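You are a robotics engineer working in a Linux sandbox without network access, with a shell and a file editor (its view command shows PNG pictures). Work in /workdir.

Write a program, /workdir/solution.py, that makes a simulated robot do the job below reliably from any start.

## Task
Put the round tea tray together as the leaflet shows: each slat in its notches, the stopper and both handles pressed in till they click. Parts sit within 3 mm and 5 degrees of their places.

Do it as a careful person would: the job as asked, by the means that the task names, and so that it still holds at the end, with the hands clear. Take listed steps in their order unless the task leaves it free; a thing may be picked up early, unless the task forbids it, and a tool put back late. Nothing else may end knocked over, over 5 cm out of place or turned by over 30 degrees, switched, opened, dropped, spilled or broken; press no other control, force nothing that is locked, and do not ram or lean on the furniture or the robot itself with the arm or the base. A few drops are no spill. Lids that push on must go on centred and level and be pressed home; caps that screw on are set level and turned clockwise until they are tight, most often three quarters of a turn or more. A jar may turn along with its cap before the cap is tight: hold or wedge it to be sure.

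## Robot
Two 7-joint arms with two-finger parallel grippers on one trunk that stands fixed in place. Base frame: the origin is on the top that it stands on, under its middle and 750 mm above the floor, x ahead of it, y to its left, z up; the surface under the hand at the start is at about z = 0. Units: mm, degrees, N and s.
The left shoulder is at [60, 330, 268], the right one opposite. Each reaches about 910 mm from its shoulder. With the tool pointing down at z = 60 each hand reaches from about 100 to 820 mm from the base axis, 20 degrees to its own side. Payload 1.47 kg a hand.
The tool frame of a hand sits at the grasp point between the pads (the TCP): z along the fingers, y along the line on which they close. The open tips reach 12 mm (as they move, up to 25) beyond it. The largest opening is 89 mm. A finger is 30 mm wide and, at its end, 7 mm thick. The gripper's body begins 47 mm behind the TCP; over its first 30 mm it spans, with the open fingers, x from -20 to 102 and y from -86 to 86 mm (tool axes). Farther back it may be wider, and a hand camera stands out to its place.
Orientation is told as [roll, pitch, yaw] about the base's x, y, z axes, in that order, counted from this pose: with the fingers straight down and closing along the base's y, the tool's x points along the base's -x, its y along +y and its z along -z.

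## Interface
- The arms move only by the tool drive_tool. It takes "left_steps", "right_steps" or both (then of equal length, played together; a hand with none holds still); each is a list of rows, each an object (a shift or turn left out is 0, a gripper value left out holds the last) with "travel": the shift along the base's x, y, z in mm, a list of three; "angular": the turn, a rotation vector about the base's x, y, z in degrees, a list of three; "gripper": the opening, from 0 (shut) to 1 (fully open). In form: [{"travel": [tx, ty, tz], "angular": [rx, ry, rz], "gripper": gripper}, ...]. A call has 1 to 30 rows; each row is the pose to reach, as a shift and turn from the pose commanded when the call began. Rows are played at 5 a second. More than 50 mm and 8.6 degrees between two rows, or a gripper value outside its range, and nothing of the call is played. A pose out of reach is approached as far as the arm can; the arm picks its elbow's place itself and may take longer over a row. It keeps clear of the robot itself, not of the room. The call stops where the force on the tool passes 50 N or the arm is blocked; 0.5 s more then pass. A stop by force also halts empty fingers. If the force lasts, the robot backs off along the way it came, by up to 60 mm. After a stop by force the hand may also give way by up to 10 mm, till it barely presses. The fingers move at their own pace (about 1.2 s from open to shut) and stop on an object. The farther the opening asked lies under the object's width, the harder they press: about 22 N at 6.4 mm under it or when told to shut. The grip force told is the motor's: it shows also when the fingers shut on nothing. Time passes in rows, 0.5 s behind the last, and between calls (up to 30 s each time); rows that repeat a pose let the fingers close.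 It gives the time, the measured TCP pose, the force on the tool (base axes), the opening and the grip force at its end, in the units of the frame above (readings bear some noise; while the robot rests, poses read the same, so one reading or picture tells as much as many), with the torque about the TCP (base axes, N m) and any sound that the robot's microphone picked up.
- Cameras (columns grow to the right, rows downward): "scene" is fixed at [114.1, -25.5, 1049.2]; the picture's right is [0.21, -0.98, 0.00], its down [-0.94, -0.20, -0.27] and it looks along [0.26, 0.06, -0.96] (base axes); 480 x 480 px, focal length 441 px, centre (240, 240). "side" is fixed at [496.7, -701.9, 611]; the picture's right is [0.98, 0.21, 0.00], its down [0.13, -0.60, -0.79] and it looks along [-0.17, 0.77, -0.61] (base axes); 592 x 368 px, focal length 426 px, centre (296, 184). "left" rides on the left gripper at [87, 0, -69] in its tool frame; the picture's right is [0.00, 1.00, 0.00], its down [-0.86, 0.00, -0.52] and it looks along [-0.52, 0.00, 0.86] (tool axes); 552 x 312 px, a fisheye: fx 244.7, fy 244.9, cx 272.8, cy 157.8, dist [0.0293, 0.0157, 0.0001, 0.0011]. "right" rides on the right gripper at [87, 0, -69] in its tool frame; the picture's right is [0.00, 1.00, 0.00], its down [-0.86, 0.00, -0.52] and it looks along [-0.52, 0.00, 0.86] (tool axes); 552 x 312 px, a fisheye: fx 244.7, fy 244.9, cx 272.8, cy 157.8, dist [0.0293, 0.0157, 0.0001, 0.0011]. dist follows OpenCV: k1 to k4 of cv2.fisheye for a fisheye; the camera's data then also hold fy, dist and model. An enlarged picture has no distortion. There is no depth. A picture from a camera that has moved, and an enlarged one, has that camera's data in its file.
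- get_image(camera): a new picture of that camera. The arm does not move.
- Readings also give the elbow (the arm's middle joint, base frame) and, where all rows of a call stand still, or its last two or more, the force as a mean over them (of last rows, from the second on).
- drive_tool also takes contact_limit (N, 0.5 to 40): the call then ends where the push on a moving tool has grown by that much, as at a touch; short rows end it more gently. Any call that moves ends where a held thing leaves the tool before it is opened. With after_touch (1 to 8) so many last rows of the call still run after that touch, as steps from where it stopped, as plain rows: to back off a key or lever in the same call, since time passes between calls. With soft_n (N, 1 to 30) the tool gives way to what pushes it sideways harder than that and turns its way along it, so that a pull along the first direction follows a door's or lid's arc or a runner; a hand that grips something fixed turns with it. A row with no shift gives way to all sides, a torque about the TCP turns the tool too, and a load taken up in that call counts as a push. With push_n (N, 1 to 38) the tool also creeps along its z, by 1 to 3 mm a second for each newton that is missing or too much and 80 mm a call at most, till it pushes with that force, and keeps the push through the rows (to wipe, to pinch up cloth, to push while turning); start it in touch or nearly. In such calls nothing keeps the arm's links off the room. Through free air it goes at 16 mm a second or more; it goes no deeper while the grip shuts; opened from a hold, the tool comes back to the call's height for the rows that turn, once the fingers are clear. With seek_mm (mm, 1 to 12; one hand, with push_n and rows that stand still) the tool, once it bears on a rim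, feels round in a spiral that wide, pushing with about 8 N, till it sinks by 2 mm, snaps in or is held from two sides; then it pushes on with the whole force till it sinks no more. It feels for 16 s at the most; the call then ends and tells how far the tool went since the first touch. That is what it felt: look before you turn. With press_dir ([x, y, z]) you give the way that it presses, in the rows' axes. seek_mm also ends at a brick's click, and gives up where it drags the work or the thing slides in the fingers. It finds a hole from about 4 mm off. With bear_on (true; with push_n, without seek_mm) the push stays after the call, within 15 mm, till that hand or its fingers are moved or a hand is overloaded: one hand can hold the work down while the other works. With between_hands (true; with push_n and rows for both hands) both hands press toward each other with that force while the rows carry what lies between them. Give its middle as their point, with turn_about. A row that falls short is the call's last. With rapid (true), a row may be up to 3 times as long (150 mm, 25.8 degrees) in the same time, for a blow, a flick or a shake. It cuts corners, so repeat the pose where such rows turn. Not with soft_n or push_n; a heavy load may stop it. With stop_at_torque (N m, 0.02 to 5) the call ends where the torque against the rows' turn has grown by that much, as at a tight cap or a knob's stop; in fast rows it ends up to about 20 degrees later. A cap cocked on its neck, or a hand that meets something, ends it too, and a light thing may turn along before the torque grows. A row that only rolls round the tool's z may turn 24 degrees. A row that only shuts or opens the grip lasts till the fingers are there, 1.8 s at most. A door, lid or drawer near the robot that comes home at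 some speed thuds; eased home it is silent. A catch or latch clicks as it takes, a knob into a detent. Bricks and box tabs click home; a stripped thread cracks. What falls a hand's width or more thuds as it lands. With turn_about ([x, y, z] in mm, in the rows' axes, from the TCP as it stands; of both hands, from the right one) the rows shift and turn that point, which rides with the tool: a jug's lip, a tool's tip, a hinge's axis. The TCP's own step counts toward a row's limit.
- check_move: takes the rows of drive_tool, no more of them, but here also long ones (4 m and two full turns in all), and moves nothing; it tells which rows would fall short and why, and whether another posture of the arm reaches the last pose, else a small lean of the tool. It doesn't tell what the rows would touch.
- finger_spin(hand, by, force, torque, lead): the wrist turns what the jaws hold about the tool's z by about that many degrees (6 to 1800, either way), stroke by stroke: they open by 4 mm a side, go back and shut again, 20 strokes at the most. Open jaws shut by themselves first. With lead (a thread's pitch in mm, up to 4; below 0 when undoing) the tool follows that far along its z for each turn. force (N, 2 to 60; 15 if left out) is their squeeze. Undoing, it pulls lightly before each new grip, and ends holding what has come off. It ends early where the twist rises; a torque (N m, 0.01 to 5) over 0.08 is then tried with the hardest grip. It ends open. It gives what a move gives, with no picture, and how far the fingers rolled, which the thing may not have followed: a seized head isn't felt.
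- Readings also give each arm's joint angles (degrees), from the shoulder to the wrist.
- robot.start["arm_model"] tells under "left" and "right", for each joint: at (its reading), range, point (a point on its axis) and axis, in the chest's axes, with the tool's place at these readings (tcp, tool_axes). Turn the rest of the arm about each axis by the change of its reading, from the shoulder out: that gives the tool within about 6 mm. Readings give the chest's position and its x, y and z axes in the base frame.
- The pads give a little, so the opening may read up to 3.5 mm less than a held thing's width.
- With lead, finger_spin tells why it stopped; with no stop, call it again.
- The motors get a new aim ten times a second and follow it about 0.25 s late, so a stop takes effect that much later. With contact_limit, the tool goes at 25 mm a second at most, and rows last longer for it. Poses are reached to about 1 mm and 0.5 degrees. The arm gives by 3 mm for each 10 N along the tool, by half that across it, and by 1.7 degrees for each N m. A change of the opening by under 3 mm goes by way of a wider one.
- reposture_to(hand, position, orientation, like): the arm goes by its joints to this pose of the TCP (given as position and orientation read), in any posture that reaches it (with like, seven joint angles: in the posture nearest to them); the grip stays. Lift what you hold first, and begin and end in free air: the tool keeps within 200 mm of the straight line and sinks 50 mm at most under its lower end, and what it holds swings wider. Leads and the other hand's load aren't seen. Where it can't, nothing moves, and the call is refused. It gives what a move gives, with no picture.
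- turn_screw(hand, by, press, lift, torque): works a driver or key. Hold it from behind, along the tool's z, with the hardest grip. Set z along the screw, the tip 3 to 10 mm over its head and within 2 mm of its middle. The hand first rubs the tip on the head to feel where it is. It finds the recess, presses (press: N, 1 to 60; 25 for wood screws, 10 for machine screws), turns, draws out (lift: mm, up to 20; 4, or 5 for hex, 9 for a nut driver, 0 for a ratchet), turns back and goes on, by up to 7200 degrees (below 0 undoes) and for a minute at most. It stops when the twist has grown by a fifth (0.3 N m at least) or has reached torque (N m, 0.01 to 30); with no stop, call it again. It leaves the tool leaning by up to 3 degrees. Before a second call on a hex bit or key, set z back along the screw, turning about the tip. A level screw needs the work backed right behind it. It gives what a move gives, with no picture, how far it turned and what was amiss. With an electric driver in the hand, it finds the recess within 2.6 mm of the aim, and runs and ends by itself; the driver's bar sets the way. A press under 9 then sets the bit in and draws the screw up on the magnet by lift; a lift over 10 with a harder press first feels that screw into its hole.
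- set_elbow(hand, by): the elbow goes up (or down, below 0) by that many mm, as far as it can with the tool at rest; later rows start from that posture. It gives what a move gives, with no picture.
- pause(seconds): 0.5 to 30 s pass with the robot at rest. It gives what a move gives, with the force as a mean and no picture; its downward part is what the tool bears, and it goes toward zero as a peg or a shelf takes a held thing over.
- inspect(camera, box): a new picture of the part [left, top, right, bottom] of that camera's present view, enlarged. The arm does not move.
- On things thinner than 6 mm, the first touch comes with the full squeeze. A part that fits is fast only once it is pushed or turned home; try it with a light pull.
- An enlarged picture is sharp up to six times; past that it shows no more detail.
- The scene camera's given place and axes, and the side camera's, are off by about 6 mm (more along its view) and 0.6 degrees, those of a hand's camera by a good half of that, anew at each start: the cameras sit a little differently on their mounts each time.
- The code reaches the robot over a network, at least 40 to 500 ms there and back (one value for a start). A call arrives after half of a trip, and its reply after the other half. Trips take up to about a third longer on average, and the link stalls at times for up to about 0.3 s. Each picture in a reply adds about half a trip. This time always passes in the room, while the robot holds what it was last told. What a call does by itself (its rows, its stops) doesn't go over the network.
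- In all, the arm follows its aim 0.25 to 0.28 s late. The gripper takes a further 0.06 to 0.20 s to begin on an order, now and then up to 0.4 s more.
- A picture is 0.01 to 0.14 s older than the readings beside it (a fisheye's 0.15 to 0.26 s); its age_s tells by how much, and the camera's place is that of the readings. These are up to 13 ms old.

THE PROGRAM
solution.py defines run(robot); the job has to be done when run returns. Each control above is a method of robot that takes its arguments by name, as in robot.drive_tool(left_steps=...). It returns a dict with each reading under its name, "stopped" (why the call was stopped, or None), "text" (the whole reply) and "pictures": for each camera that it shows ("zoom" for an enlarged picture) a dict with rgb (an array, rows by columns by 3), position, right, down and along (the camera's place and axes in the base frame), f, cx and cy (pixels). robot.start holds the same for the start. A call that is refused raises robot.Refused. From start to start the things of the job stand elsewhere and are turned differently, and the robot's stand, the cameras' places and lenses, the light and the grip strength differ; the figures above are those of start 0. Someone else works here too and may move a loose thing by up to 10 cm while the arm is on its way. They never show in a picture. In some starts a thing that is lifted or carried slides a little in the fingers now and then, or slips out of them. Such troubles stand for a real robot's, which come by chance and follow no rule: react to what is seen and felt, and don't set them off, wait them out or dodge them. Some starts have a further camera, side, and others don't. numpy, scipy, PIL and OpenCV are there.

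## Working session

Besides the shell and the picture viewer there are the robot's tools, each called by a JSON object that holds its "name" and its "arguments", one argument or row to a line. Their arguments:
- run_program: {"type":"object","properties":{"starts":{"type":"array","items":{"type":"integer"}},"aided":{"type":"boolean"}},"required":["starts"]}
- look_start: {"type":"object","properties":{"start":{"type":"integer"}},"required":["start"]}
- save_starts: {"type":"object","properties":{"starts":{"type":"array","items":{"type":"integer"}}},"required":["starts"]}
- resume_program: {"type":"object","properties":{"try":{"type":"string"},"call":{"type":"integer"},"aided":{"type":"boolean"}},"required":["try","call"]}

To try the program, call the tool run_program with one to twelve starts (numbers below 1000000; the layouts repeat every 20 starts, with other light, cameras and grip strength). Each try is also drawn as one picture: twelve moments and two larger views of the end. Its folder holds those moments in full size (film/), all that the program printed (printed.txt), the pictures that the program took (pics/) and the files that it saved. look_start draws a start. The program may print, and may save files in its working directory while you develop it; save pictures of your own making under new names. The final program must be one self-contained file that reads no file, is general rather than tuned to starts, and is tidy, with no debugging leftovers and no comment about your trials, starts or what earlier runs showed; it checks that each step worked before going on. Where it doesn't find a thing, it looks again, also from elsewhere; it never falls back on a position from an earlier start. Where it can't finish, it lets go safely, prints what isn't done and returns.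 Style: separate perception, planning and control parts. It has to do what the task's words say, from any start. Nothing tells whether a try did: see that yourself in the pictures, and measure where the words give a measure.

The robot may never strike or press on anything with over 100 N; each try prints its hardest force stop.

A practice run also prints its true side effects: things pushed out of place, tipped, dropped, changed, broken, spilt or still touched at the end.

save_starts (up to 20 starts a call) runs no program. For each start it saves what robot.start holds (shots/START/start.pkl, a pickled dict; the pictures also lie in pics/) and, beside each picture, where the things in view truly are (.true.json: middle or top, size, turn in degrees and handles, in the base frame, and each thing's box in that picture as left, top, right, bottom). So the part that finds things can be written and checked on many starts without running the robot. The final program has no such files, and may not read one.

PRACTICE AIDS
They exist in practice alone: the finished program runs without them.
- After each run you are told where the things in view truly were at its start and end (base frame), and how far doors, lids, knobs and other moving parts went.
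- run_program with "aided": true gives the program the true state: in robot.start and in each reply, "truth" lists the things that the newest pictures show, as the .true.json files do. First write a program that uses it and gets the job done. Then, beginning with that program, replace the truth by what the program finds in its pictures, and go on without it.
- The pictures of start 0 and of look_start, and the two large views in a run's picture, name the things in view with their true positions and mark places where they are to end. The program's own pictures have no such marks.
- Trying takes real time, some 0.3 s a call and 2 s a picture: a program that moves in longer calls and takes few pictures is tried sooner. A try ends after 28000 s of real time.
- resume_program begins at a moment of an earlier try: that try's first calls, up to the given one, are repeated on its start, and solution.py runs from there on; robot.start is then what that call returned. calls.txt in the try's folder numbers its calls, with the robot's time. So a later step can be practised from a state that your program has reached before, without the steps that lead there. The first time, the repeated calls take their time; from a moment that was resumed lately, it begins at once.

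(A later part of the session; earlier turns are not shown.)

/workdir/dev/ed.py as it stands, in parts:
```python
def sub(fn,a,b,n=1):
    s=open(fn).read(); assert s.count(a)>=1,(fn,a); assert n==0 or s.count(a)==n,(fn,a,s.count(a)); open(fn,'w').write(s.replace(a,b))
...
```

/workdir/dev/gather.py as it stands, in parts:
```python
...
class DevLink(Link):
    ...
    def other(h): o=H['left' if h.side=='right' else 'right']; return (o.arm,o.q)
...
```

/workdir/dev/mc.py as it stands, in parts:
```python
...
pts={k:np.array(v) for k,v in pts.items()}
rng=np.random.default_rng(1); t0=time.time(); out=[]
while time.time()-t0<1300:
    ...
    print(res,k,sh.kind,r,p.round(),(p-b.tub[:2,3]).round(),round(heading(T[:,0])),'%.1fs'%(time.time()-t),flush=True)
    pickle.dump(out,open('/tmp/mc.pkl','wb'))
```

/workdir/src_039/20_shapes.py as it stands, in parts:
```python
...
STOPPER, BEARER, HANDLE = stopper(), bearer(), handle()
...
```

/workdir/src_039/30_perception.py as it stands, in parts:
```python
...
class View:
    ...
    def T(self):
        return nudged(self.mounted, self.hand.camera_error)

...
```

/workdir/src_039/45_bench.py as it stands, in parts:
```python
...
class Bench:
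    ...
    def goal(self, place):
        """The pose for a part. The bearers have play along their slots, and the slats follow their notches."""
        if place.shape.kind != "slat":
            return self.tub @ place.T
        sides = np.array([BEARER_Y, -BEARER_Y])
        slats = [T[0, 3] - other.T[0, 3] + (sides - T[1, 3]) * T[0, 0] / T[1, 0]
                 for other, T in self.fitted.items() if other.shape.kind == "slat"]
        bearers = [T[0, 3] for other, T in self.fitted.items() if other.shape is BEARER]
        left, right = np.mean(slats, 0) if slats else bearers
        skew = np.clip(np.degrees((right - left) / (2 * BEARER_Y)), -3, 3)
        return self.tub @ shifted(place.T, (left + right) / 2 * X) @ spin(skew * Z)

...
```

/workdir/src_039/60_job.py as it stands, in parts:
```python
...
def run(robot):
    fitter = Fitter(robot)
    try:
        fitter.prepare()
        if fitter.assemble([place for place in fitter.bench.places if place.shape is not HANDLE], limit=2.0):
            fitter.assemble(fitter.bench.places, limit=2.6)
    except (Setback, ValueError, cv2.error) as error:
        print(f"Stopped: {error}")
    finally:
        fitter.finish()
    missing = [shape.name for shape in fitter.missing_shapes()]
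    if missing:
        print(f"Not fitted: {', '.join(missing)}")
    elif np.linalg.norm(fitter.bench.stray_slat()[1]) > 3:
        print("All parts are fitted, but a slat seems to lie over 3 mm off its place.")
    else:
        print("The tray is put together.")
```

```bash
cd /workdir; grep -n "def leaflet" -A16 src/20_shapes.py; cd dev; python - <<'E'
from ed import *
sub(B,"""        bearers = [T[0, 3] for other, T in self.fitted.items() if other.shape is BEARER]
        left, right = np.mean(slats, 0) if slats else bearers
""","""        bearers = [self.fitted.get(other, other.T)[0, 3] for other in self.places if other.shape is BEARER]
        left, right = np.mean(slats, 0) if slats else bearers
""")
sub(J,"except (Setback, ValueError, cv2.error) as error:","except (Setback, ValueError, IndexError, cv2.error) as error:")
E
cd ..; ./b.sh; python dev/lint.py; cd dev; sed -i 's/<1300/<420/' mc.py; (timeout 600 python mc.py > /tmp/mc.txt 2>&1 &) ; sed 's/default_rng(1)/default_rng(2)/; s#/tmp/mc.pkl#/tmp/mc2.pkl#' mc.py > mc2.py; (timeout 600 python mc2.py > /tmp/mc2.txt 2>&1 &); sleep 240; cat /tmp/mc.txt /tmp/mc2.txt | cut -d' ' -f1,3 | sort | uniq -c; grep -h "DEAD\|Error" /tmp/mc.txt /tmp/mc2.txt
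```

```text
209:def leaflet():
210-    """The places in the order in which they are filled."""
211-    places = [Place(STOPPER, pose((0, 0, TUB_FLOOR + 5)), 6, clicks=True)]
212-    places += [Place(BEARER, pose((0, s * BEARER_Y, TUB_FLOOR + 12)), 12) for s in (1, -1)]
213-    for notch in (0, 1, -1, 2, -2, 3, -3):
214-        places.append(Place(SLATS[abs(notch)], pose((notch * NOTCH_PITCH, 0, TUB_FLOOR + 25), rot(90 * Z)), 6))
215-    return places + [Place(HANDLE, pose((0, s * HOLE_Y, TUB_HEIGHT + 13.3)), 8, clicks=True) for s in (1, -1)]
216-
217-
218-def tub_boxes():
219-    """The tub's outer form, with its ears."""
220-    body = [(-x, x, -y, y, 0, TUB_HEIGHT) for x, y, _ in ring(TUB_RADIUS + 1, 0, 60)[1:15]]
221-    return Boxes(body + [(-32, 32, -115, 115, TUB_HEIGHT - 10, TUB_HEIGHT)])
222-
223-
224-@lru_cache(maxsize=1)
225-def tub_skin():
2599 solution.py
unused def run
undefined set()
long 0 lines 2599
      2 [0, 2,
      1 nudge bearer
      2 nudge handle
      2 nudge slat
     18 nudge stopper
     17 pick bearer
     89 pick handle
     39 pick slat
     89 pick stopper
```

```bash
cd /workdir; sleep 170; cat /tmp/mc.txt /tmp/mc2.txt | cut -d' ' -f1,3 | sort | uniq -c; grep -h "DEAD\|Error" /tmp/mc.txt /tmp/mc2.txt; grep -c "hooks\|pickle\|open(" solution.py; cp solution.py solution_040.py; cp -r src src_040
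```

```text
      2 [0, 2,
      3 nudge bearer
      7 nudge handle
      2 nudge slat
     33 nudge stopper
     28 pick bearer
    153 pick handle
     61 pick slat
    146 pick stopper
0
```

{"name": "run_program", "arguments": {
  "starts": [840,841,842,843,844,845,846,847,848,849,850,851],
  "aided": false
}}

```text
start 840: the program ran to its end; ended at 665 s after 440 calls; force stops 0; side effects: none; picture: runs/040_start840/film.png
truly, at the start (base frame, mm): longest dark slat middle [288.0, 245.0, 20.0], turned 0.0 degrees; long pale slat middle [251.0, 391.0, 17.0], turned 133.0 degrees; long pale slat middle [288.0, 303.0, 20.0], turned 0.0 degrees; short dark slat middle [289.0, 216.0, 20.0], turned 0.0 degrees; short dark slat middle [288.0, 274.0, 20.0], turned 0.0 degrees; short pale slat middle [454.0, 242.0, 15.0], turned -15.0 degrees; short pale slat middle [560.0, 239.0, 7.0], turned -78.0 degrees; notched bearer middle [287.0, -140.0, 12.0], turned -179.0 degrees; notched bearer middle [302.0, -206.0, 20.0], turned 0.0 degrees; brass handle middle [487.0, -295.0, 22.0], turned -26.0 degrees; brass handle middle [198.0, -299.0, 22.0], turned -156.0 degrees; red drain stopper middle [338.0, -294.0, 19.0], turned -90.0 degrees; kettle lid middle [506.0, -172.0, 207.0], turned to 80.0 degrees (shut 0.0, open 80.0); kettle lid button middle [502.0, -195.0, 148.0], slid to -0.0 (shut 0.0, open 3.0); electric kettle middle [511.0, -140.0, 74.0], turned -99.0 degrees; stoneware cup middle [468.0, -13.0, 35.0], turned 111.0 degrees
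truly, at the end (base frame, mm): longest dark slat middle [302.0, 0.0, 35.0], turned -91.0 degrees; long pale slat middle [279.0, -1.0, 35.0], turned 90.0 degrees; long pale slat middle [324.0, 0.0, 35.0], turned -90.0 degrees; short dark slat middle [256.0, 0.0, 35.0], turned -91.0 degrees; short dark slat middle [348.0, 0.0, 35.0], turned -91.0 degrees; short pale slat middle [371.0, -1.0, 35.0], turned -90.0 degrees; short pale slat middle [233.0, -1.0, 35.0], turned -91.0 degrees; notched bearer middle [302.0, -27.0, 22.0], turned 180.0 degrees; notched bearer middle [302.0, 25.0, 22.0], turned 0.0 degrees; brass handle middle [302.0, 106.0, 55.0], turned 90.0 degrees; brass handle middle [301.0, -106.0, 55.0], turned 90.0 degrees; red drain stopper middle [302.0, 0.0, 15.0], turned -33.0 degrees; kettle lid middle [506.0, -172.0, 207.0], turned to 80.0 degrees (shut 0.0, open 80.0); kettle lid button middle [502.0, -195.0, 148.0], slid to -0.0 (shut 0.0, open 3.0); mobile phone middle [283.0, 394.0, 5.0], turned -84.0 degrees; slat board middle [333.0, 245.0, 7.0], turned -90.0 degrees
truly, parts that move: kettle lid turns from 0 (shut) to 80 (open) degrees: 80 at the start, 80 to 80 on the way, 80 at the end; kettle lid button slides from 0 (shut) to 3 (open) mm: -0 at the start, -0 to -0 on the way, -0 at the end; earbud case lid turns from 0 (shut) to 100 (open) degrees: -0 at the start, -0 to -0 on the way, -0 at the end; kettle switch turns from 0 (shut) to 14 (open) degrees: 0 at the start, 0 to 0 on the way, 0 at the end
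The tray is put together.

start 841: the program ran to its end; ended at 747 s after 502 calls; force stops 0; side effects: none; picture: runs/040_start841/film.png
truly, at the start (base frame, mm): longest dark slat middle [317.0, 230.0, 20.0], turned 0.0 degrees; long pale slat middle [439.0, 324.0, 7.0], turned 1.0 degrees; long pale slat middle [317.0, 288.0, 20.0], turned 0.0 degrees; short dark slat middle [317.0, 201.0, 20.0], turned 0.0 degrees; short dark slat middle [319.0, 164.0, 20.0], turned 7.0 degrees; short pale slat middle [276.0, 383.0, 17.0], turned -15.0 degrees; short pale slat middle [553.0, 203.0, 7.0], turned 70.0 degrees; notched bearer middle [416.0, -227.0, 12.0], turned 90.0 degrees; notched bearer middle [302.0, -206.0, 20.0], turned 0.0 degrees; brass handle middle [342.0, -248.0, 31.0], turned -90.0 degrees; brass handle middle [196.0, -355.0, 22.0], turned -132.0 degrees; red drain stopper middle [167.0, -209.0, 9.0], turned 61.0 degrees; kettle lid middle [506.0, -172.0, 207.0], turned to 80.0 degrees (shut 0.0, open 80.0); kettle lid button middle [502.0, -195.0, 148.0], slid to -0.0 (shut 0.0, open 3.0); slat board middle [362.0, 230.0, 7.0], turned -90.0 degrees; stoneware cup middle [469.0, -13.0, 35.0], turned 111.0 degrees
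truly, at the end (base frame, mm): longest dark slat middle [301.0, -2.0, 35.0], turned -90.0 degrees; long pale slat middle [278.0, -2.0, 35.0], turned -89.0 degrees; long pale slat middle [324.0, -2.0, 35.0], turned -89.0 degrees; short dark slat middle [347.0, -2.0, 35.0], turned -89.0 degrees; short dark slat middle [255.0, -1.0, 35.0], turned -89.0 degrees; short pale slat middle [232.0, -2.0, 35.0], turned -89.0 degrees; short pale slat middle [370.0, -1.0, 35.0], turned -89.0 degrees; notched bearer middle [301.0, 26.0, 22.0], turned 0.0 degrees; notched bearer middle [301.0, -27.0, 22.0], turned 0.0 degrees; brass handle middle [301.0, -107.0, 55.0], turned -89.0 degrees; brass handle middle [302.0, 105.0, 55.0], turned -89.0 degrees; red drain stopper middle [301.0, -1.0, 15.0], turned -45.0 degrees; kettle lid middle [506.0, -172.0, 207.0], turned to 80.0 degrees (shut 0.0, open 80.0); kettle lid button middle [502.0, -195.0, 148.0], slid to -0.0 (shut 0.0, open 3.0); mobile phone middle [293.0, 407.0, 5.0], turned -77.0 degrees; bearer board middle [302.0, -232.0, 9.0], turned -90.0 degrees
truly, parts that move: kettle lid turns from 0 (shut) to 80 (open) degrees: 80 at the start, 80 to 80 on the way, 80 at the end; kettle lid button slides from 0 (shut) to 3 (open) mm: -0 at the start, -0 to -0 on the way, -0 at the end; earbud case lid turns from 0 (shut) to 100 (open) degrees: -0 at the start, -0 to -0 on the way, -0 at the end; kettle switch turns from 0 (shut) to 14 (open) degrees: 0 at the start, 0 to 0 on the way, 0 at the end
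bearer: it did not go in
short dark slat: it did not go in
The tray is put together.

start 842: the program ran to its end; ended at 1090 s after 549 calls; force stops 0; side effects: none; picture: runs/040_start842/film.png
truly, at the start (base frame, mm): longest dark slat middle [317.0, 230.0, 20.0], turned 0.0 degrees; long pale slat middle [403.0, 174.0, 18.0], turned -172.0 degrees; long pale slat middle [317.0, 288.0, 20.0], turned 0.0 degrees; short dark slat middle [315.0, 397.0, 17.0], turned 146.0 degrees; short dark slat middle [317.0, 259.0, 20.0], turned 0.0 degrees; short pale slat middle [513.0, 323.0, 7.0], turned -4.0 degrees; short pale slat middle [561.0, 205.0, 7.0], turned 116.0 degrees; notched bearer middle [312.0, -163.0, 20.0], turned -6.0 degrees; notched bearer middle [309.0, -199.0, 20.0], turned -6.0 degrees; brass handle middle [209.0, -242.0, 11.0], turned -167.0 degrees; brass handle middle [343.0, -294.0, 14.0], turned -33.0 degrees; red drain stopper middle [257.0, -298.0, 19.0], turned -82.0 degrees; kettle lid middle [506.0, -172.0, 207.0], turned to 80.0 degrees (shut 0.0, open 80.0); kettle lid button middle [502.0, -195.0, 148.0], slid to -0.0 (shut 0.0, open 3.0); electric kettle middle [511.0, -140.0, 74.0], turned -99.0 degrees; stoneware cup middle [469.0, -13.0, 35.0], turned 111.0 degrees
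truly, at the end (base frame, mm): longest dark slat middle [303.0, 1.0, 35.0], turned -90.0 degrees; long pale slat middle [280.0, 1.0, 35.0], turned 90.0 degrees; long pale slat middle [325.0, 0.0, 35.0], turned -90.0 degrees; short dark slat middle [257.0, 0.0, 35.0], turned 90.0 degrees; short dark slat middle [349.0, 0.0, 35.0], turned -90.0 degrees; short pale slat middle [234.0, -1.0, 35.0], turned 91.0 degrees; short pale slat middle [372.0, 1.0, 35.0], turned 90.0 degrees; notched bearer middle [303.0, -26.0, 22.0], turned 0.0 degrees; notched bearer middle [303.0, 26.0, 22.0], turned 0.0 degrees; brass handle middle [302.0, -106.0, 55.0], turned -90.0 degrees; brass handle middle [302.0, 106.0, 55.0], turned -91.0 degrees; red drain stopper middle [302.0, 0.0, 15.0], turned 101.0 degrees; kettle lid middle [506.0, -172.0, 207.0], turned to 80.0 degrees (shut 0.0, open 80.0); kettle lid button middle [502.0, -195.0, 148.0], slid to -0.0 (shut 0.0, open 3.0); mobile phone middle [285.0, 400.0, 5.0], turned -102.0 degrees; bearer board middle [306.0, -225.0, 9.0], turned -96.0 degrees
truly, parts that move: kettle lid turns from 0 (shut) to 80 (open) degrees: 80 at the start, 80 to 80 on the way, 80 at the end; kettle lid button slides from 0 (shut) to 3 (open) mm: -0 at the start, -0 to -0 on the way, -0 at the end; earbud case lid turns from 0 (shut) to 100 (open) degrees: -0 at the start, -0 to -0 on the way, -0 at the end; kettle switch turns from 0 (shut) to 14 (open) degrees: 0 at the start, 0 to 0 on the way, 0 at the end
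short pale slat: it slipped out of the fingers
short pale slat: it sits otherwise in the fingers than planned
handle: the fingers met something on the way down
handle: it cannot be fitted from this grip
handle: the fingers met something on the way down
The tray is put together.

start 843: the program ran to its end; ended at 672 s after 413 calls; force stops 0; side effects: none; picture: runs/040_start843/film.png
truly, at the start (base frame, mm): longest dark slat middle [484.0, 262.0, 7.0], turned 87.0 degrees; long pale slat middle [267.0, 172.0, 20.0], turned 0.0 degrees; long pale slat middle [226.0, 319.0, 13.0], turned 13.0 degrees; short dark slat middle [267.0, 201.0, 20.0], turned 0.0 degrees; short dark slat middle [267.0, 259.0, 20.0], turned 0.0 degrees; short pale slat middle [417.0, 191.0, 18.0], turned -148.0 degrees; short pale slat middle [403.0, 296.0, 15.0], turned 179.0 degrees; notched bearer middle [258.0, -164.0, 20.0], turned 1.0 degrees; notched bearer middle [259.0, -200.0, 20.0], turned 1.0 degrees; brass handle middle [300.0, -241.0, 31.0], turned -89.0 degrees; brass handle middle [318.0, -272.0, 30.0], turned -87.0 degrees; red drain stopper middle [151.0, -248.0, 11.0], turned -159.0 degrees; kettle lid middle [456.0, -172.0, 207.0], turned to 80.0 degrees (shut 0.0, open 80.0); kettle lid button middle [452.0, -195.0, 148.0], slid to -0.0 (shut 0.0, open 3.0); stoneware cup middle [418.0, -13.0, 35.0], turned 111.0 degrees; electric kettle middle [461.0, -140.0, 74.0], turned -99.0 degrees
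truly, at the end (base frame, mm): longest dark slat middle [252.0, 0.0, 35.0], turned 90.0 degrees; long pale slat middle [229.0, 0.0, 35.0], turned -90.0 degrees; long pale slat middle [275.0, -1.0, 35.0], turned -90.0 degrees; short dark slat middle [206.0, -1.0, 35.0], turned -90.0 degrees; short dark slat middle [297.0, -1.0, 35.0], turned -90.0 degrees; short pale slat middle [321.0, 0.0, 35.0], turned 90.0 degrees; short pale slat middle [183.0, 0.0, 35.0], turned 89.0 degrees; notched bearer middle [252.0, 26.0, 22.0], turned 0.0 degrees; notched bearer middle [252.0, -26.0, 22.0], turned 0.0 degrees; brass handle middle [251.0, -106.0, 55.0], turned -90.0 degrees; brass handle middle [252.0, 106.0, 55.0], turned -89.0 degrees; red drain stopper middle [252.0, 0.0, 15.0], turned -44.0 degrees; kettle lid middle [456.0, -172.0, 207.0], turned to 80.0 degrees (shut 0.0, open 80.0); kettle lid button middle [452.0, -195.0, 148.0], slid to -0.0 (shut 0.0, open 3.0); mobile phone middle [263.0, 379.0, 5.0], turned -84.0 degrees; earbud case lid middle [382.0, 446.0, 20.0], turned to -0.0 degrees (shut 0.0, open 100.0)
truly, parts that move: kettle lid turns from 0 (shut) to 80 (open) degrees: 80 at the start, 80 to 80 on the way, 80 at the end; kettle lid button slides from 0 (shut) to 3 (open) mm: -0 at the start, -0 to -0 on the way, -0 at the end; earbud case lid turns from 0 (shut) to 100 (open) degrees: -0 at the start, -0 to -0 on the way, -0 at the end; kettle switch turns from 0 (shut) to 14 (open) degrees: 0 at the start, 0 to 0 on the way, 0 at the end
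The tray is put together.

start 844: the program ran to its end; ended at 640 s after 419 calls; force stops 0; side effects: none; picture: runs/040_start844/film.png
truly, at the start (base frame, mm): longest dark slat middle [268.0, 240.0, 20.0], turned -1.0 degrees; long pale slat middle [253.0, 136.0, 7.0], turned -178.0 degrees; long pale slat middle [375.0, 282.0, 19.0], turned 3.0 degrees; short dark slat middle [317.0, 201.0, 20.0], turned 0.0 degrees; short dark slat middle [256.0, 379.0, 17.0], turned 29.0 degrees; short pale slat middle [558.0, 206.0, 7.0], turned -50.0 degrees; short pale slat middle [459.0, 227.0, 15.0], turned -176.0 degrees; notched bearer middle [281.0, -163.0, 20.0], turned 3.0 degrees; notched bearer middle [283.0, -199.0, 20.0], turned 3.0 degrees; brass handle middle [517.0, -306.0, 22.0], turned 130.0 degrees; brass handle middle [205.0, -362.0, 22.0], turned 37.0 degrees; red drain stopper middle [281.0, -304.0, 19.0], turned -80.0 degrees; kettle lid middle [506.0, -172.0, 207.0], turned to 80.0 degrees (shut 0.0, open 80.0); kettle lid button middle [502.0, -195.0, 148.0], slid to -0.0 (shut 0.0, open 3.0); electric kettle middle [511.0, -140.0, 74.0], turned -99.0 degrees; stoneware cup middle [469.0, -13.0, 35.0], turned 111.0 degrees
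truly, at the end (base frame, mm): longest dark slat middle [301.0, 0.0, 35.0], turned -91.0 degrees; long pale slat middle [278.0, -1.0, 35.0], turned 89.0 degrees; long pale slat middle [324.0, 0.0, 35.0], turned -91.0 degrees; short dark slat middle [347.0, 0.0, 35.0], turned -91.0 degrees; short dark slat middle [255.0, 1.0, 35.0], turned -91.0 degrees; short pale slat middle [232.0, 0.0, 35.0], turned -91.0 degrees; short pale slat middle [371.0, 1.0, 35.0], turned 89.0 degrees; notched bearer middle [301.0, -27.0, 22.0], turned 0.0 degrees; notched bearer middle [302.0, 26.0, 22.0], turned 0.0 degrees; brass handle middle [301.0, -106.0, 55.0], turned 90.0 degrees; brass handle middle [302.0, 106.0, 55.0], turned 90.0 degrees; red drain stopper middle [302.0, 0.0, 15.0], turned -16.0 degrees; kettle lid middle [506.0, -172.0, 207.0], turned to 80.0 degrees (shut 0.0, open 80.0); kettle lid button middle [502.0, -195.0, 148.0], slid to -0.0 (shut 0.0, open 3.0); mobile phone middle [291.0, 402.0, 5.0], turned -84.0 degrees; bearer board middle [285.0, -225.0, 9.0], turned -87.0 degrees
truly, parts that move: kettle lid turns from 0 (shut) to 80 (open) degrees: 80 at the start, 80 to 80 on the way, 80 at the end; kettle lid button slides from 0 (shut) to 3 (open) mm: -0 at the start, -0 to -0 on the way, -0 at the end; earbud case lid turns from 0 (shut) to 100 (open) degrees: -0 at the start, -0 to -0 on the way, -0 at the end; kettle switch turns from 0 (shut) to 14 (open) degrees: 0 at the start, 0 to 0 on the way, 0 at the end
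The tray is put together.

start 845: the program ran to its end; ended at 725 s after 492 calls; force stops 0; side effects: none; picture: runs/040_start845/film.png
truly, at the start (base frame, mm): longest dark slat middle [267.0, 280.0, 20.0], turned 0.0 degrees; long pale slat middle [267.0, 222.0, 20.0], turned 0.0 degrees; long pale slat middle [267.0, 338.0, 20.0], turned 0.0 degrees; short dark slat middle [267.0, 251.0, 20.0], turned 0.0 degrees; short dark slat middle [221.0, 438.0, 17.0], turned -30.0 degrees; short pale slat middle [388.0, 253.0, 20.0], turned -117.0 degrees; short pale slat middle [480.0, 236.0, 12.0], turned 118.0 degrees; notched bearer middle [230.0, -116.0, 20.0], turned 9.0 degrees; notched bearer middle [170.0, -177.0, 20.0], turned -172.0 degrees; brass handle middle [225.0, -260.0, 10.0], turned -39.0 degrees; brass handle middle [181.0, -311.0, 22.0], turned 39.0 degrees; red drain stopper middle [323.0, -281.0, 11.0], turned -53.0 degrees; kettle lid middle [456.0, -122.0, 207.0], turned to 80.0 degrees (shut 0.0, open 80.0); kettle lid button middle [452.0, -145.0, 148.0], slid to -0.0 (shut 0.0, open 3.0); electric kettle middle [461.0, -90.0, 74.0], turned -99.0 degrees; slat board middle [312.0, 280.0, 7.0], turned -90.0 degrees
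truly, at the end (base frame, mm): longest dark slat middle [253.0, 51.0, 35.0], turned -90.0 degrees; long pale slat middle [230.0, 51.0, 35.0], turned -90.0 degrees; long pale slat middle [276.0, 50.0, 35.0], turned -90.0 degrees; short dark slat middle [299.0, 50.0, 35.0], turned -90.0 degrees; short dark slat middle [207.0, 50.0, 35.0], turned 90.0 degrees; short pale slat middle [322.0, 51.0, 35.0], turned 90.0 degrees; short pale slat middle [184.0, 49.0, 35.0], turned 90.0 degrees; notched bearer middle [253.0, 76.0, 22.0], turned 0.0 degrees; notched bearer middle [253.0, 24.0, 22.0], turned -180.0 degrees; brass handle middle [252.0, -56.0, 55.0], turned -90.0 degrees; brass handle middle [251.0, 156.0, 55.0], turned 90.0 degrees; red drain stopper middle [252.0, 50.0, 15.0], turned 170.0 degrees; kettle lid middle [456.0, -122.0, 207.0], turned to 80.0 degrees (shut 0.0, open 80.0); kettle lid button middle [452.0, -145.0, 148.0], slid to -0.0 (shut 0.0, open 3.0); slat board middle [312.0, 280.0, 7.0], turned -90.0 degrees; cleaning cloth middle [345.0, -411.0, 5.0]
truly, parts that move: kettle lid turns from 0 (shut) to 80 (open) degrees: 80 at the start, 80 to 80 on the way, 80 at the end; kettle lid button slides from 0 (shut) to 3 (open) mm: -0 at the start, -0 to -0 on the way, -0 at the end; kettle switch turns from 0 (shut) to 14 (open) degrees: 0 at the start, 0 to 0 on the way, 0 at the end; earbud case lid turns from 0 (shut) to 100 (open) degrees: -0 at the start, -0 to -0 on the way, -0 at the end
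The tray is put together.

start 846: the program ran to its end; ended at 1108 s after 659 calls; force stops 0; side effects: none; picture: runs/040_start846/film.png
truly, at the start (base frame, mm): longest dark slat middle [337.0, 333.0, 20.0], turned 0.0 degrees; long pale slat middle [288.0, 490.0, 17.0], turned -164.0 degrees; long pale slat middle [338.0, 391.0, 20.0], turned 0.0 degrees; short dark slat middle [248.0, 288.0, 17.0], turned -9.0 degrees; short dark slat middle [337.0, 362.0, 20.0], turned 0.0 degrees; short pale slat middle [456.0, 357.0, 20.0], turned 75.0 degrees; short pale slat middle [561.0, 323.0, 12.0], turned 180.0 degrees; notched bearer middle [300.0, -40.0, 4.0], turned 0.0 degrees; notched bearer middle [207.0, -239.0, 12.0], turned 178.0 degrees; brass handle middle [407.0, -73.0, 22.0], turned 4.0 degrees; brass handle middle [455.0, -187.0, 22.0], turned 48.0 degrees; red drain stopper middle [222.0, -161.0, 19.0], turned -135.0 degrees; kettle lid middle [506.0, -72.0, 207.0], turned to 80.0 degrees (shut 0.0, open 80.0); kettle lid button middle [502.0, -95.0, 148.0], slid to -0.0 (shut 0.0, open 3.0); electric kettle middle [511.0, -40.0, 74.0], turned -99.0 degrees; earbud case lid middle [432.0, 546.0, 20.0], turned to -0.0 degrees (shut 0.0, open 100.0)
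truly, at the end (base frame, mm): longest dark slat middle [302.0, 99.0, 35.0], turned -90.0 degrees; long pale slat middle [279.0, 99.0, 35.0], turned 90.0 degrees; long pale slat middle [324.0, 99.0, 35.0], turned -90.0 degrees; short dark slat middle [347.0, 99.0, 35.0], turned -90.0 degrees; short dark slat middle [256.0, 100.0, 35.0], turned -90.0 degrees; short pale slat middle [371.0, 99.0, 35.0], turned -91.0 degrees; short pale slat middle [233.0, 100.0, 35.0], turned -90.0 degrees; notched bearer middle [302.0, 73.0, 22.0], turned 180.0 degrees; notched bearer middle [302.0, 126.0, 22.0], turned 180.0 degrees; brass handle middle [302.0, 206.0, 55.0], turned 91.0 degrees; brass handle middle [302.0, -6.0, 55.0], turned 90.0 degrees; red drain stopper middle [302.0, 100.0, 15.0], turned -106.0 degrees; slat board middle [382.0, 333.0, 7.0], turned -90.0 degrees; cleaning cloth middle [395.0, -361.0, 5.0]; kettle lid middle [506.0, -72.0, 207.0], turned to 80.0 degrees (shut 0.0, open 80.0); kettle lid button middle [502.0, -95.0, 148.0], slid to -0.0 (shut 0.0, open 3.0)
truly, parts that move: kettle lid turns from 0 (shut) to 80 (open) degrees: 80 at the start, 80 to 80 on the way, 80 at the end; kettle lid button slides from 0 (shut) to 3 (open) mm: -0 at the start, -0 to -0 on the way, -0 at the end; earbud case lid turns from 0 (shut) to 100 (open) degrees: -0 at the start, -0 to -0 on the way, -0 at the end; kettle switch turns from 0 (shut) to 14 (open) degrees: 0 at the start, 0 to 0 on the way, 0 at the end
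bearer: the fingers met something on the way down
bearer: it lay too close to something to be gripped
bearer: the fingers met something on the way down
bearer: a handle has to be laid aside first
bearer: the fingers met something on the way down
bearer: the fingers met something on the way down
bearer: it lay too close to something to be gripped
bearer: the fingers met something on the way down
bearer: the fingers met something on the way down
bearer: it lay too close to something to be gripped
The tray is put together.

start 847: the program ran to its end; ended at 827 s after 487 calls; force stops 0; side effects: none; picture: runs/040_start847/film.png
truly, at the start (base frame, mm): longest dark slat middle [317.0, 330.0, 20.0], turned 0.0 degrees; long pale slat middle [183.0, 312.0, 7.0], turned -97.0 degrees; long pale slat middle [317.0, 388.0, 20.0], turned 0.0 degrees; short dark slat middle [210.0, 448.0, 7.0], turned -2.0 degrees; short dark slat middle [317.0, 359.0, 20.0], turned 0.0 degrees; short pale slat middle [494.0, 362.0, 19.0], turned -157.0 degrees; short pale slat middle [519.0, 300.0, 15.0], turned -172.0 degrees; notched bearer middle [250.0, -41.0, 12.0], turned -1.0 degrees; notched bearer middle [317.0, -118.0, 20.0], turned 4.0 degrees; brass handle middle [222.0, -205.0, 9.0], turned -148.0 degrees; brass handle middle [391.0, -194.0, 30.0], turned 97.0 degrees; red drain stopper middle [305.0, -194.0, 19.0], turned -53.0 degrees; kettle lid middle [506.0, -72.0, 207.0], turned to 80.0 degrees (shut 0.0, open 80.0); kettle lid button middle [502.0, -95.0, 148.0], slid to -0.0 (shut 0.0, open 3.0); stoneware cup middle [469.0, 87.0, 35.0], turned 111.0 degrees; electric kettle middle [511.0, -40.0, 74.0], turned -99.0 degrees
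truly, at the end (base frame, mm): longest dark slat middle [303.0, 100.0, 35.0], turned -89.0 degrees; long pale slat middle [281.0, 100.0, 35.0], turned 91.0 degrees; long pale slat middle [326.0, 100.0, 35.0], turned -89.0 degrees; short dark slat middle [349.0, 99.0, 35.0], turned 91.0 degrees; short dark slat middle [258.0, 100.0, 35.0], turned -89.0 degrees; short pale slat middle [234.0, 100.0, 35.0], turned 92.0 degrees; short pale slat middle [372.0, 100.0, 35.0], turned 90.0 degrees; notched bearer middle [304.0, 74.0, 22.0], turned 0.0 degrees; notched bearer middle [303.0, 126.0, 22.0], turned 0.0 degrees; brass handle middle [302.0, 206.0, 55.0], turned -91.0 degrees; brass handle middle [302.0, -6.0, 55.0], turned 91.0 degrees; red drain stopper middle [302.0, 100.0, 15.0], turned -24.0 degrees; slat board middle [362.0, 330.0, 7.0], turned -90.0 degrees; cleaning cloth middle [395.0, -361.0, 5.0]; kettle lid middle [506.0, -72.0, 207.0], turned to 80.0 degrees (shut 0.0, open 80.0); kettle lid button middle [502.0, -95.0, 148.0], slid to -0.0 (shut 0.0, open 3.0)
truly, parts that move: kettle lid turns from 0 (shut) to 80 (open) degrees: 80 at the start, 80 to 80 on the way, 80 at the end; kettle lid button slides from 0 (shut) to 3 (open) mm: -0 at the start, -0 to -0 on the way, -0 at the end; kettle switch turns from 0 (shut) to 14 (open) degrees: 0 at the start, 0 to 0 on the way, 0 at the end; earbud case lid turns from 0 (shut) to 100 (open) degrees: -0 at the start, -0 to -0 on the way, -0 at the end
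long pale slat: it did not go in
The tray is put together.

start 848: the program ran to its end; ended at 337 s after 223 calls; force stops 0; side effects: cloth was pushed out of place; picture: runs/040_start848/film.png
truly, at the start (base frame, mm): longest dark slat middle [317.0, 230.0, 20.0], turned 0.0 degrees; long pale slat middle [317.0, 172.0, 20.0], turned 0.0 degrees; long pale slat middle [317.0, 288.0, 20.0], turned 0.0 degrees; short dark slat middle [317.0, 201.0, 20.0], turned 0.0 degrees; short dark slat middle [317.0, 259.0, 20.0], turned 0.0 degrees; short pale slat middle [466.0, 326.0, 7.0], turned 176.0 degrees; short pale slat middle [290.0, 412.0, 17.0], turned 83.0 degrees; notched bearer middle [311.0, -165.0, 20.0], turned 0.0 degrees; notched bearer middle [312.0, -201.0, 20.0], turned 0.0 degrees; brass handle middle [223.0, -242.0, 11.0], turned 36.0 degrees; brass handle middle [501.0, -306.0, 22.0], turned -98.0 degrees; red drain stopper middle [389.0, -341.0, 11.0], turned 6.0 degrees; kettle lid middle [506.0, -172.0, 207.0], turned to 80.0 degrees (shut 0.0, open 80.0); stoneware cup middle [468.0, -13.0, 35.0], turned 111.0 degrees; stoneware cup middle [469.0, 75.0, 35.0], turned 44.0 degrees; kettle lid button middle [502.0, -195.0, 148.0], slid to -0.0 (shut 0.0, open 3.0)
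truly, at the end (base frame, mm): longest dark slat middle [317.0, 230.0, 20.0], turned 0.0 degrees; long pale slat middle [317.0, 172.0, 20.0], turned 0.0 degrees; long pale slat middle [317.0, 288.0, 20.0], turned 0.0 degrees; short dark slat middle [317.0, 201.0, 20.0], turned 0.0 degrees; short dark slat middle [317.0, 259.0, 20.0], turned 0.0 degrees; short pale slat middle [466.0, 326.0, 7.0], turned 176.0 degrees; short pale slat middle [290.0, 412.0, 17.0], turned 83.0 degrees; notched bearer middle [312.0, -165.0, 20.0], turned 0.0 degrees; notched bearer middle [312.0, -201.0, 20.0], turned 0.0 degrees; brass handle middle [223.0, -242.0, 11.0], turned 36.0 degrees; brass handle middle [501.0, -306.0, 22.0], turned -98.0 degrees; red drain stopper middle [182.0, -116.0, 11.0], turned 51.0 degrees; kettle lid middle [506.0, -172.0, 207.0], turned to 80.0 degrees (shut 0.0, open 80.0); kettle lid button middle [502.0, -195.0, 148.0], slid to -0.0 (shut 0.0, open 3.0); cleaning cloth middle [252.0, -246.0, 14.0]; mobile phone middle [295.0, 417.0, 5.0], turned -108.0 degrees
truly, parts that move: kettle lid turns from 0 (shut) to 80 (open) degrees: 80 at the start, 80 to 80 on the way, 80 at the end; kettle lid button slides from 0 (shut) to 3 (open) mm: -0 at the start, -0 to -0 on the way, -0 at the end; earbud case lid turns from 0 (shut) to 100 (open) degrees: -0 at the start, -0 to -0 on the way, -0 at the end; kettle switch turns from 0 (shut) to 14 (open) degrees: 0 at the start, 0 to 0 on the way, 0 at the end; top desk drawer slides from 0 (shut) to 360 (open) mm: 0 at the start, 0 to 0 on the way, 0 at the end
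stopper: it seems to have moved
stopper: it has turned in the fingers
stopper: it was not found
stopper: it was not found
stopper: it was not found
Not fitted: stopper, bearer, bearer, longest dark slat, long pale slat, long pale slat, short dark slat, short dark slat, short pale slat, short pale slat, handle, handle

start 849: the program ran to its end; ended at 697 s after 455 calls; force stops 0; side effects: none; picture: runs/040_start849/film.png
truly, at the start (base frame, mm): longest dark slat middle [316.0, 185.0, 20.0], turned -1.0 degrees; long pale slat middle [315.0, 127.0, 20.0], turned -1.0 degrees; long pale slat middle [229.0, 290.0, 19.0], turned 141.0 degrees; short dark slat middle [316.0, 156.0, 20.0], turned -1.0 degrees; short dark slat middle [316.0, 214.0, 20.0], turned -1.0 degrees; short pale slat middle [343.0, 373.0, 13.0], turned 11.0 degrees; short pale slat middle [566.0, 171.0, 7.0], turned 123.0 degrees; notched bearer middle [287.0, -301.0, 20.0], turned 94.0 degrees; notched bearer middle [201.0, -345.0, 12.0], turned -77.0 degrees; brass handle middle [389.0, -327.0, 30.0], turned -170.0 degrees; brass handle middle [512.0, -332.0, 22.0], turned 5.0 degrees; red drain stopper middle [385.0, -256.0, 19.0], turned 6.0 degrees; kettle lid middle [506.0, -222.0, 207.0], turned to 80.0 degrees (shut 0.0, open 80.0); kettle lid button middle [502.0, -245.0, 148.0], slid to -0.0 (shut 0.0, open 3.0); electric kettle middle [511.0, -190.0, 74.0], turned -99.0 degrees; slat board middle [361.0, 184.0, 7.0], turned -91.0 degrees
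truly, at the end (base frame, mm): longest dark slat middle [302.0, -50.0, 35.0], turned -90.0 degrees; long pale slat middle [279.0, -51.0, 35.0], turned -90.0 degrees; long pale slat middle [325.0, -50.0, 35.0], turned 90.0 degrees; short dark slat middle [256.0, -50.0, 35.0], turned -90.0 degrees; short dark slat middle [348.0, -50.0, 35.0], turned -90.0 degrees; short pale slat middle [233.0, -50.0, 35.0], turned -90.0 degrees; short pale slat middle [371.0, -49.0, 35.0], turned -90.0 degrees; notched bearer middle [302.0, -77.0, 22.0], turned 0.0 degrees; notched bearer middle [302.0, -24.0, 22.0], turned 180.0 degrees; brass handle middle [302.0, 56.0, 55.0], turned -90.0 degrees; brass handle middle [301.0, -156.0, 55.0], turned 91.0 degrees; red drain stopper middle [301.0, -50.0, 15.0], turned -62.0 degrees; kettle lid middle [506.0, -222.0, 207.0], turned to 80.0 degrees (shut 0.0, open 80.0); kettle lid button middle [502.0, -245.0, 148.0], slid to -0.0 (shut 0.0, open 3.0); bearer board middle [299.0, -281.0, 9.0], turned -85.0 degrees; mobile phone middle [229.0, 364.0, 5.0], turned -71.0 degrees
truly, parts that move: kettle lid turns from 0 (shut) to 80 (open) degrees: 80 at the start, 80 to 80 on the way, 80 at the end; kettle lid button slides from 0 (shut) to 3 (open) mm: -0 at the start, -0 to -0 on the way, -0 at the end; kettle switch turns from 0 (shut) to 14 (open) degrees: 0 at the start, 0 to 0 on the way, 0 at the end; earbud case lid turns from 0 (shut) to 100 (open) degrees: -0 at the start, -0 to -0 on the way, -0 at the end
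The tray is put together.

start 850: the program ran to its end; ended at 673 s after 451 calls; force stops 0; side effects: none; picture: runs/040_start850/film.png
truly, at the start (base frame, mm): longest dark slat middle [296.0, 227.0, 20.0], turned 0.0 degrees; long pale slat middle [296.0, 169.0, 20.0], turned 0.0 degrees; long pale slat middle [296.0, 285.0, 20.0], turned 0.0 degrees; short dark slat middle [296.0, 198.0, 20.0], turned 0.0 degrees; short dark slat middle [327.0, 380.0, 17.0], turned 0.0 degrees; short pale slat middle [469.0, 318.0, 13.0], turned -143.0 degrees; short pale slat middle [546.0, 228.0, 7.0], turned 73.0 degrees; notched bearer middle [304.0, -165.0, 20.0], turned 4.0 degrees; notched bearer middle [306.0, -201.0, 20.0], turned 4.0 degrees; brass handle middle [320.0, -258.0, 30.0], turned 79.0 degrees; brass handle middle [518.0, -293.0, 22.0], turned 113.0 degrees; red drain stopper middle [197.0, -306.0, 11.0], turned -95.0 degrees; kettle lid middle [506.0, -172.0, 207.0], turned to 80.0 degrees (shut 0.0, open 80.0); kettle lid button middle [502.0, -195.0, 148.0], slid to -0.0 (shut 0.0, open 3.0); electric kettle middle [511.0, -140.0, 74.0], turned -99.0 degrees; bottle cap middle [700.0, 473.0, 174.0], turned -52.0 degrees
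truly, at the end (base frame, mm): longest dark slat middle [303.0, -1.0, 35.0], turned -90.0 degrees; long pale slat middle [280.0, 0.0, 35.0], turned -90.0 degrees; long pale slat middle [326.0, -1.0, 35.0], turned -90.0 degrees; short dark slat middle [349.0, 0.0, 35.0], turned -90.0 degrees; short dark slat middle [258.0, 0.0, 35.0], turned -90.0 degrees; short pale slat middle [234.0, -1.0, 35.0], turned 90.0 degrees; short pale slat middle [372.0, 0.0, 35.0], turned -90.0 degrees; notched bearer middle [303.0, 26.0, 22.0], turned 0.0 degrees; notched bearer middle [303.0, -26.0, 22.0], turned 0.0 degrees; brass handle middle [301.0, -106.0, 55.0], turned 90.0 degrees; brass handle middle [302.0, 106.0, 55.0], turned 90.0 degrees; red drain stopper middle [301.0, 0.0, 15.0], turned 108.0 degrees; kettle lid middle [506.0, -172.0, 207.0], turned to 80.0 degrees (shut 0.0, open 80.0); kettle lid button middle [502.0, -195.0, 148.0], slid to -0.0 (shut 0.0, open 3.0); mobile phone middle [305.0, 399.0, 5.0], turned -106.0 degrees; bearer board middle [308.0, -227.0, 9.0], turned -86.0 degrees
truly, parts that move: kettle lid turns from 0 (shut) to 80 (open) degrees: 80 at the start, 80 to 80 on the way, 80 at the end; kettle lid button slides from 0 (shut) to 3 (open) mm: -0 at the start, -0 to -0 on the way, -0 at the end; earbud case lid turns from 0 (shut) to 100 (open) degrees: -0 at the start, -0 to -0 on the way, -0 at the end; kettle switch turns from 0 (shut) to 14 (open) degrees: 0 at the start, 0 to 0 on the way, 0 at the end
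The tray is put together.

start 851: the program ran to its end; ended at 692 s after 448 calls; force stops 0; side effects: none; picture: runs/040_start851/film.png
truly, at the start (base frame, mm): longest dark slat middle [304.0, 240.0, 20.0], turned -2.0 degrees; long pale slat middle [302.0, 182.0, 20.0], turned -2.0 degrees; long pale slat middle [232.0, 360.0, 17.0], turned 51.0 degrees; short dark slat middle [422.0, 321.0, 13.0], turned 167.0 degrees; short dark slat middle [323.0, 341.0, 17.0], turned -84.0 degrees; short pale slat middle [434.0, 235.0, 20.0], turned -92.0 degrees; short pale slat middle [497.0, 205.0, 15.0], turned -157.0 degrees; notched bearer middle [283.0, -167.0, 20.0], turned -4.0 degrees; notched bearer middle [281.0, -203.0, 20.0], turned -4.0 degrees; brass handle middle [220.0, -391.0, 22.0], turned 80.0 degrees; brass handle middle [450.0, -260.0, 22.0], turned 81.0 degrees; red drain stopper middle [334.0, -342.0, 9.0], turned 1.0 degrees; kettle lid middle [506.0, -172.0, 207.0], turned to 80.0 degrees (shut 0.0, open 80.0); kettle lid button middle [502.0, -195.0, 148.0], slid to -0.0 (shut 0.0, open 3.0); slat board middle [349.0, 238.0, 7.0], turned -92.0 degrees; stoneware cup middle [469.0, 75.0, 35.0], turned 44.0 degrees
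truly, at the end (base frame, mm): longest dark slat middle [302.0, -1.0, 35.0], turned -89.0 degrees; long pale slat middle [325.0, -1.0, 35.0], turned -89.0 degrees; long pale slat middle [280.0, 0.0, 35.0], turned -89.0 degrees; short dark slat middle [257.0, 0.0, 35.0], turned 91.0 degrees; short dark slat middle [348.0, -1.0, 35.0], turned -89.0 degrees; short pale slat middle [233.0, 1.0, 35.0], turned -89.0 degrees; short pale slat middle [372.0, 0.0, 35.0], turned -89.0 degrees; notched bearer middle [303.0, -26.0, 22.0], turned 0.0 degrees; notched bearer middle [302.0, 26.0, 22.0], turned 0.0 degrees; brass handle middle [302.0, 106.0, 55.0], turned 90.0 degrees; brass handle middle [302.0, -106.0, 55.0], turned 90.0 degrees; red drain stopper middle [302.0, 0.0, 15.0], turned 26.0 degrees; kettle lid middle [506.0, -172.0, 207.0], turned to 80.0 degrees (shut 0.0, open 80.0); kettle lid button middle [502.0, -195.0, 148.0], slid to -0.0 (shut 0.0, open 3.0); mobile phone middle [305.0, 389.0, 5.0], turned -86.0 degrees; slat board middle [349.0, 238.0, 7.0], turned -92.0 degrees
truly, parts that move: kettle lid turns from 0 (shut) to 80 (open) degrees: 80 at the start, 80 to 80 on the way, 80 at the end; kettle lid button slides from 0 (shut) to 3 (open) mm: -0 at the start, -0 to -0 on the way, -0 at the end; earbud case lid turns from 0 (shut) to 100 (open) degrees: -0 at the start, -0 to -0 on the way, -0 at the end; kettle switch turns from 0 (shut) to 14 (open) degrees: 0 at the start, 0 to 0 on the way, 0 at the end
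short dark slat: it seems to have moved
The tray is put together.
```

View /workdir/runs/040_start848/film.png

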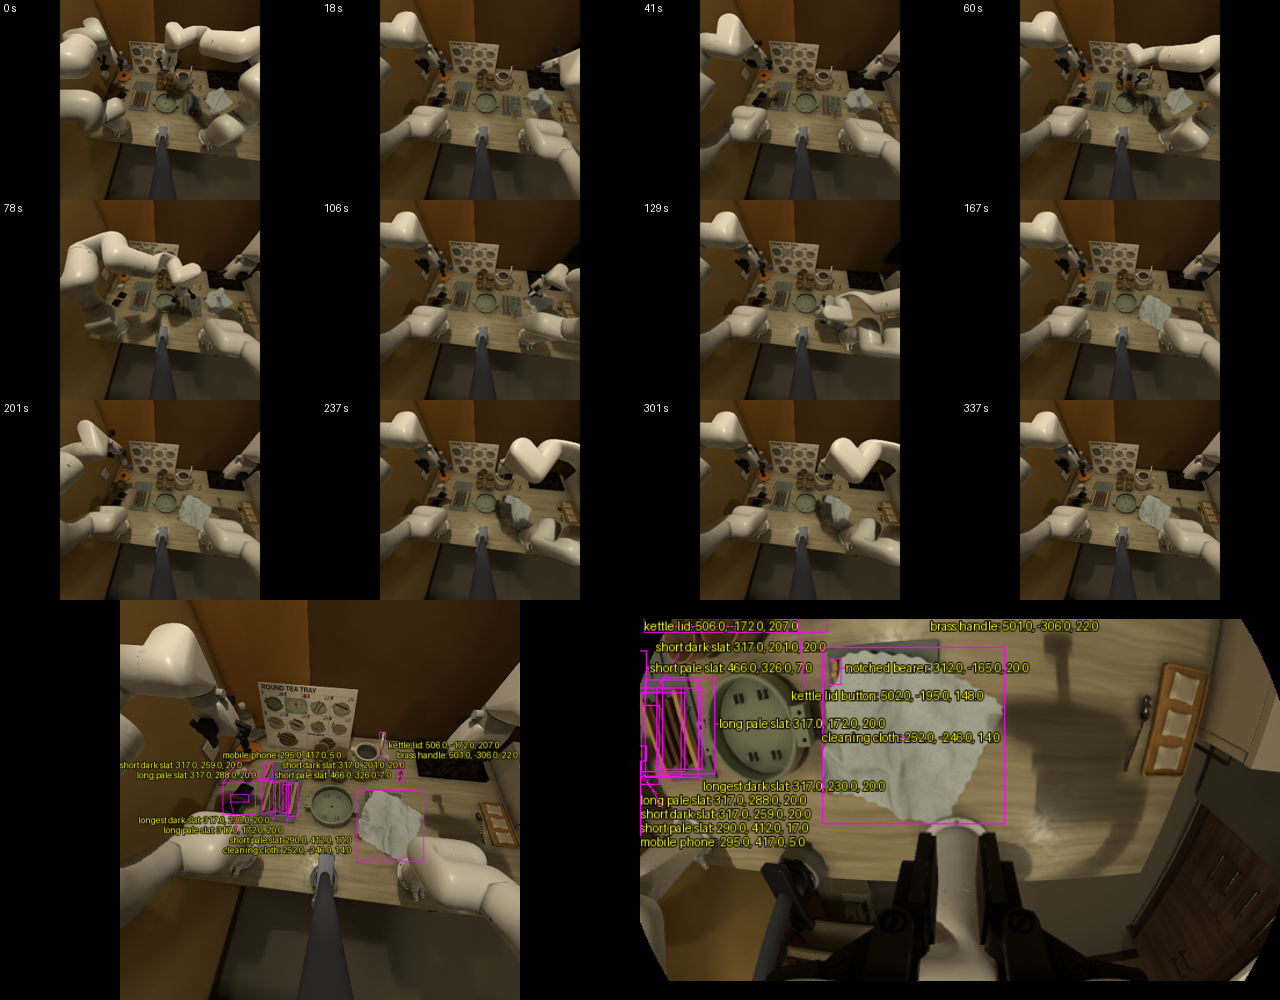

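```bash
cd /workdir; ls runs/040_start848 runs/040_start848/film; ls runs/040_start848/pics | grep png | tr '\n' ' '; sed -n 60,135p runs/040_start848/calls.txt | cut -c1-150
```

```text
runs/040_start848:
calls.txt
film
film.png
pics
printed.txt
solution.py

runs/040_start848/film:
00_0s.png
01_18s.png
02_41s.png
03_60s.png
04_78s.png
05_106s.png
06_129s.png
07_167s.png
08_201s.png
09_237s.png
10_301s.png
11_337s.png
000_left.png 000_right.png 000_scene.png 000_side.png 007_zoom.png 010_zoom.png 012_zoom.png 014_zoom.png 017_zoom.png 019_zoom.png 021_zoom.png 023_zoom.png 026_zoom.png 029_zoom.png 032_zoom.png 034_zoom.png 036_zoom.png 038_zoom.png 041_zoom.png 043_zoom.png 045_zoom.png 048_zoom.png 052_zoom.png 054_zoom.png 057_zoom.png 059_zoom.png 062_zoom.png 066_zoom.png 068_zoom.png 071_zoom.png 073_zoom.png 075_zoom.png 080_zoom.png 083_zoom.png 087_zoom.png 090_zoom.png 092_zoom.png 098_zoom.png 116_zoom.png 118_zoom.png 121_zoom.png 123_zoom.png 125_zoom.png 129_zoom.png 131_zoom.png 133_zoom.png 137_zoom.png 139_zoom.png 141_zoom.png 145_zoom.png 147_zoom.png 149_zoom.png 153_zoom.png 155_zoom.png 157_zoom.png 160_zoom.png 163_zoom.png 165_zoom.png 169_zoom.png 171_zoom.png 173_zoom.png 176_zoom.png 179_zoom.png 181_zoom.png 185_zoom.png 187_zoom.png 189_zoom.png 192_zoom.png 194_zoom.png 196_zoom.png 200_zoom.png 202_zoom.png 204_zoom.png 207_zoom.png 209_zoom.png 212_zoom.png 215_zoom.png 217_zoom.png 220_zoom.png 223_zoom.png 225_zoom.png 227_zoom.png 231_zoom.png 233_zoom.png 235_zoom.png 238_zoom.png 240_zoom.png 242_zoom.png 246_zoom.png 248_zoom.png 250_zoom.png 253_zoom.png 255_zoom.png 257_zoom.png 60 74.6 s reposture_to
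61 74.8 s inspect
62 77.5 s reposture_to
63 77.6 s inspect
64 88.9 s reposture_to
65 91.5 s reposture_to
66 91.7 s inspect
67 94.0 s reposture_to
68 94.2 s inspect
69 96.7 s drive_tool
70 98.2 s reposture_to
71 98.4 s check_move
72 98.6 s inspect
73 100.4 s reposture_to
74 100.6 s inspect
75 102.9 s reposture_to
76 103.1 s inspect
77 104.8 s drive_tool
78 106.4 s reposture_to
79 108.0 s reposture_to
80 108.2 s check_move
81 108.4 s inspect
82 111.5 s drive_tool
83 114.3 s drive_tool
84 116.0 s drive_tool
85 118.4 s drive_tool
86 119.5 s drive_tool
87 122.4 s drive_tool
88 126.5 s reposture_to
89 129.0 s drive_tool
90 132.8 s drive_tool
91 134.3 s drive_tool
92 136.2 s drive_tool
93 137.8 s drive_tool
94 140.7 s reposture_to
95 140.8 s inspect
96 143.1 s reposture_to
97 143.3 s inspect
98 145.4 s reposture_to
99 145.6 s inspect
100 147.8 s reposture_to
101 148.0 s inspect
102 149.7 s reposture_to
103 149.9 s inspect
104 151.4 s reposture_to
105 153.4 s reposture_to
106 153.6 s inspect
107 155.8 s reposture_to
108 156.0 s inspect
109 157.7 s reposture_to
110 157.9 s inspect
111 167.0 s reposture_to
112 169.1 s reposture_to
113 169.3 s inspect
114 171.3 s reposture_to
115 171.5 s inspect
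116 173.2 s reposture_to
117 173.4 s inspect
118 174.9 s reposture_to
119 176.6 s reposture_to
120 176.8 s inspect
121 178.5 s reposture_to
122 178.7 s inspect
123 180.4 s reposture_to
124 180.6 s inspect
125 189.1 s reposture_to
126 190.8 s reposture_to
127 191.0 s inspect
128 193.1 s reposture_to
129 193.2 s inspect
130 195.0 s reposture_to
131 195.2 s inspect
132 196.7 s reposture_to
133 198.3 s reposture_to
134 198.6 s inspect
135 200.6 s reposture_to
```

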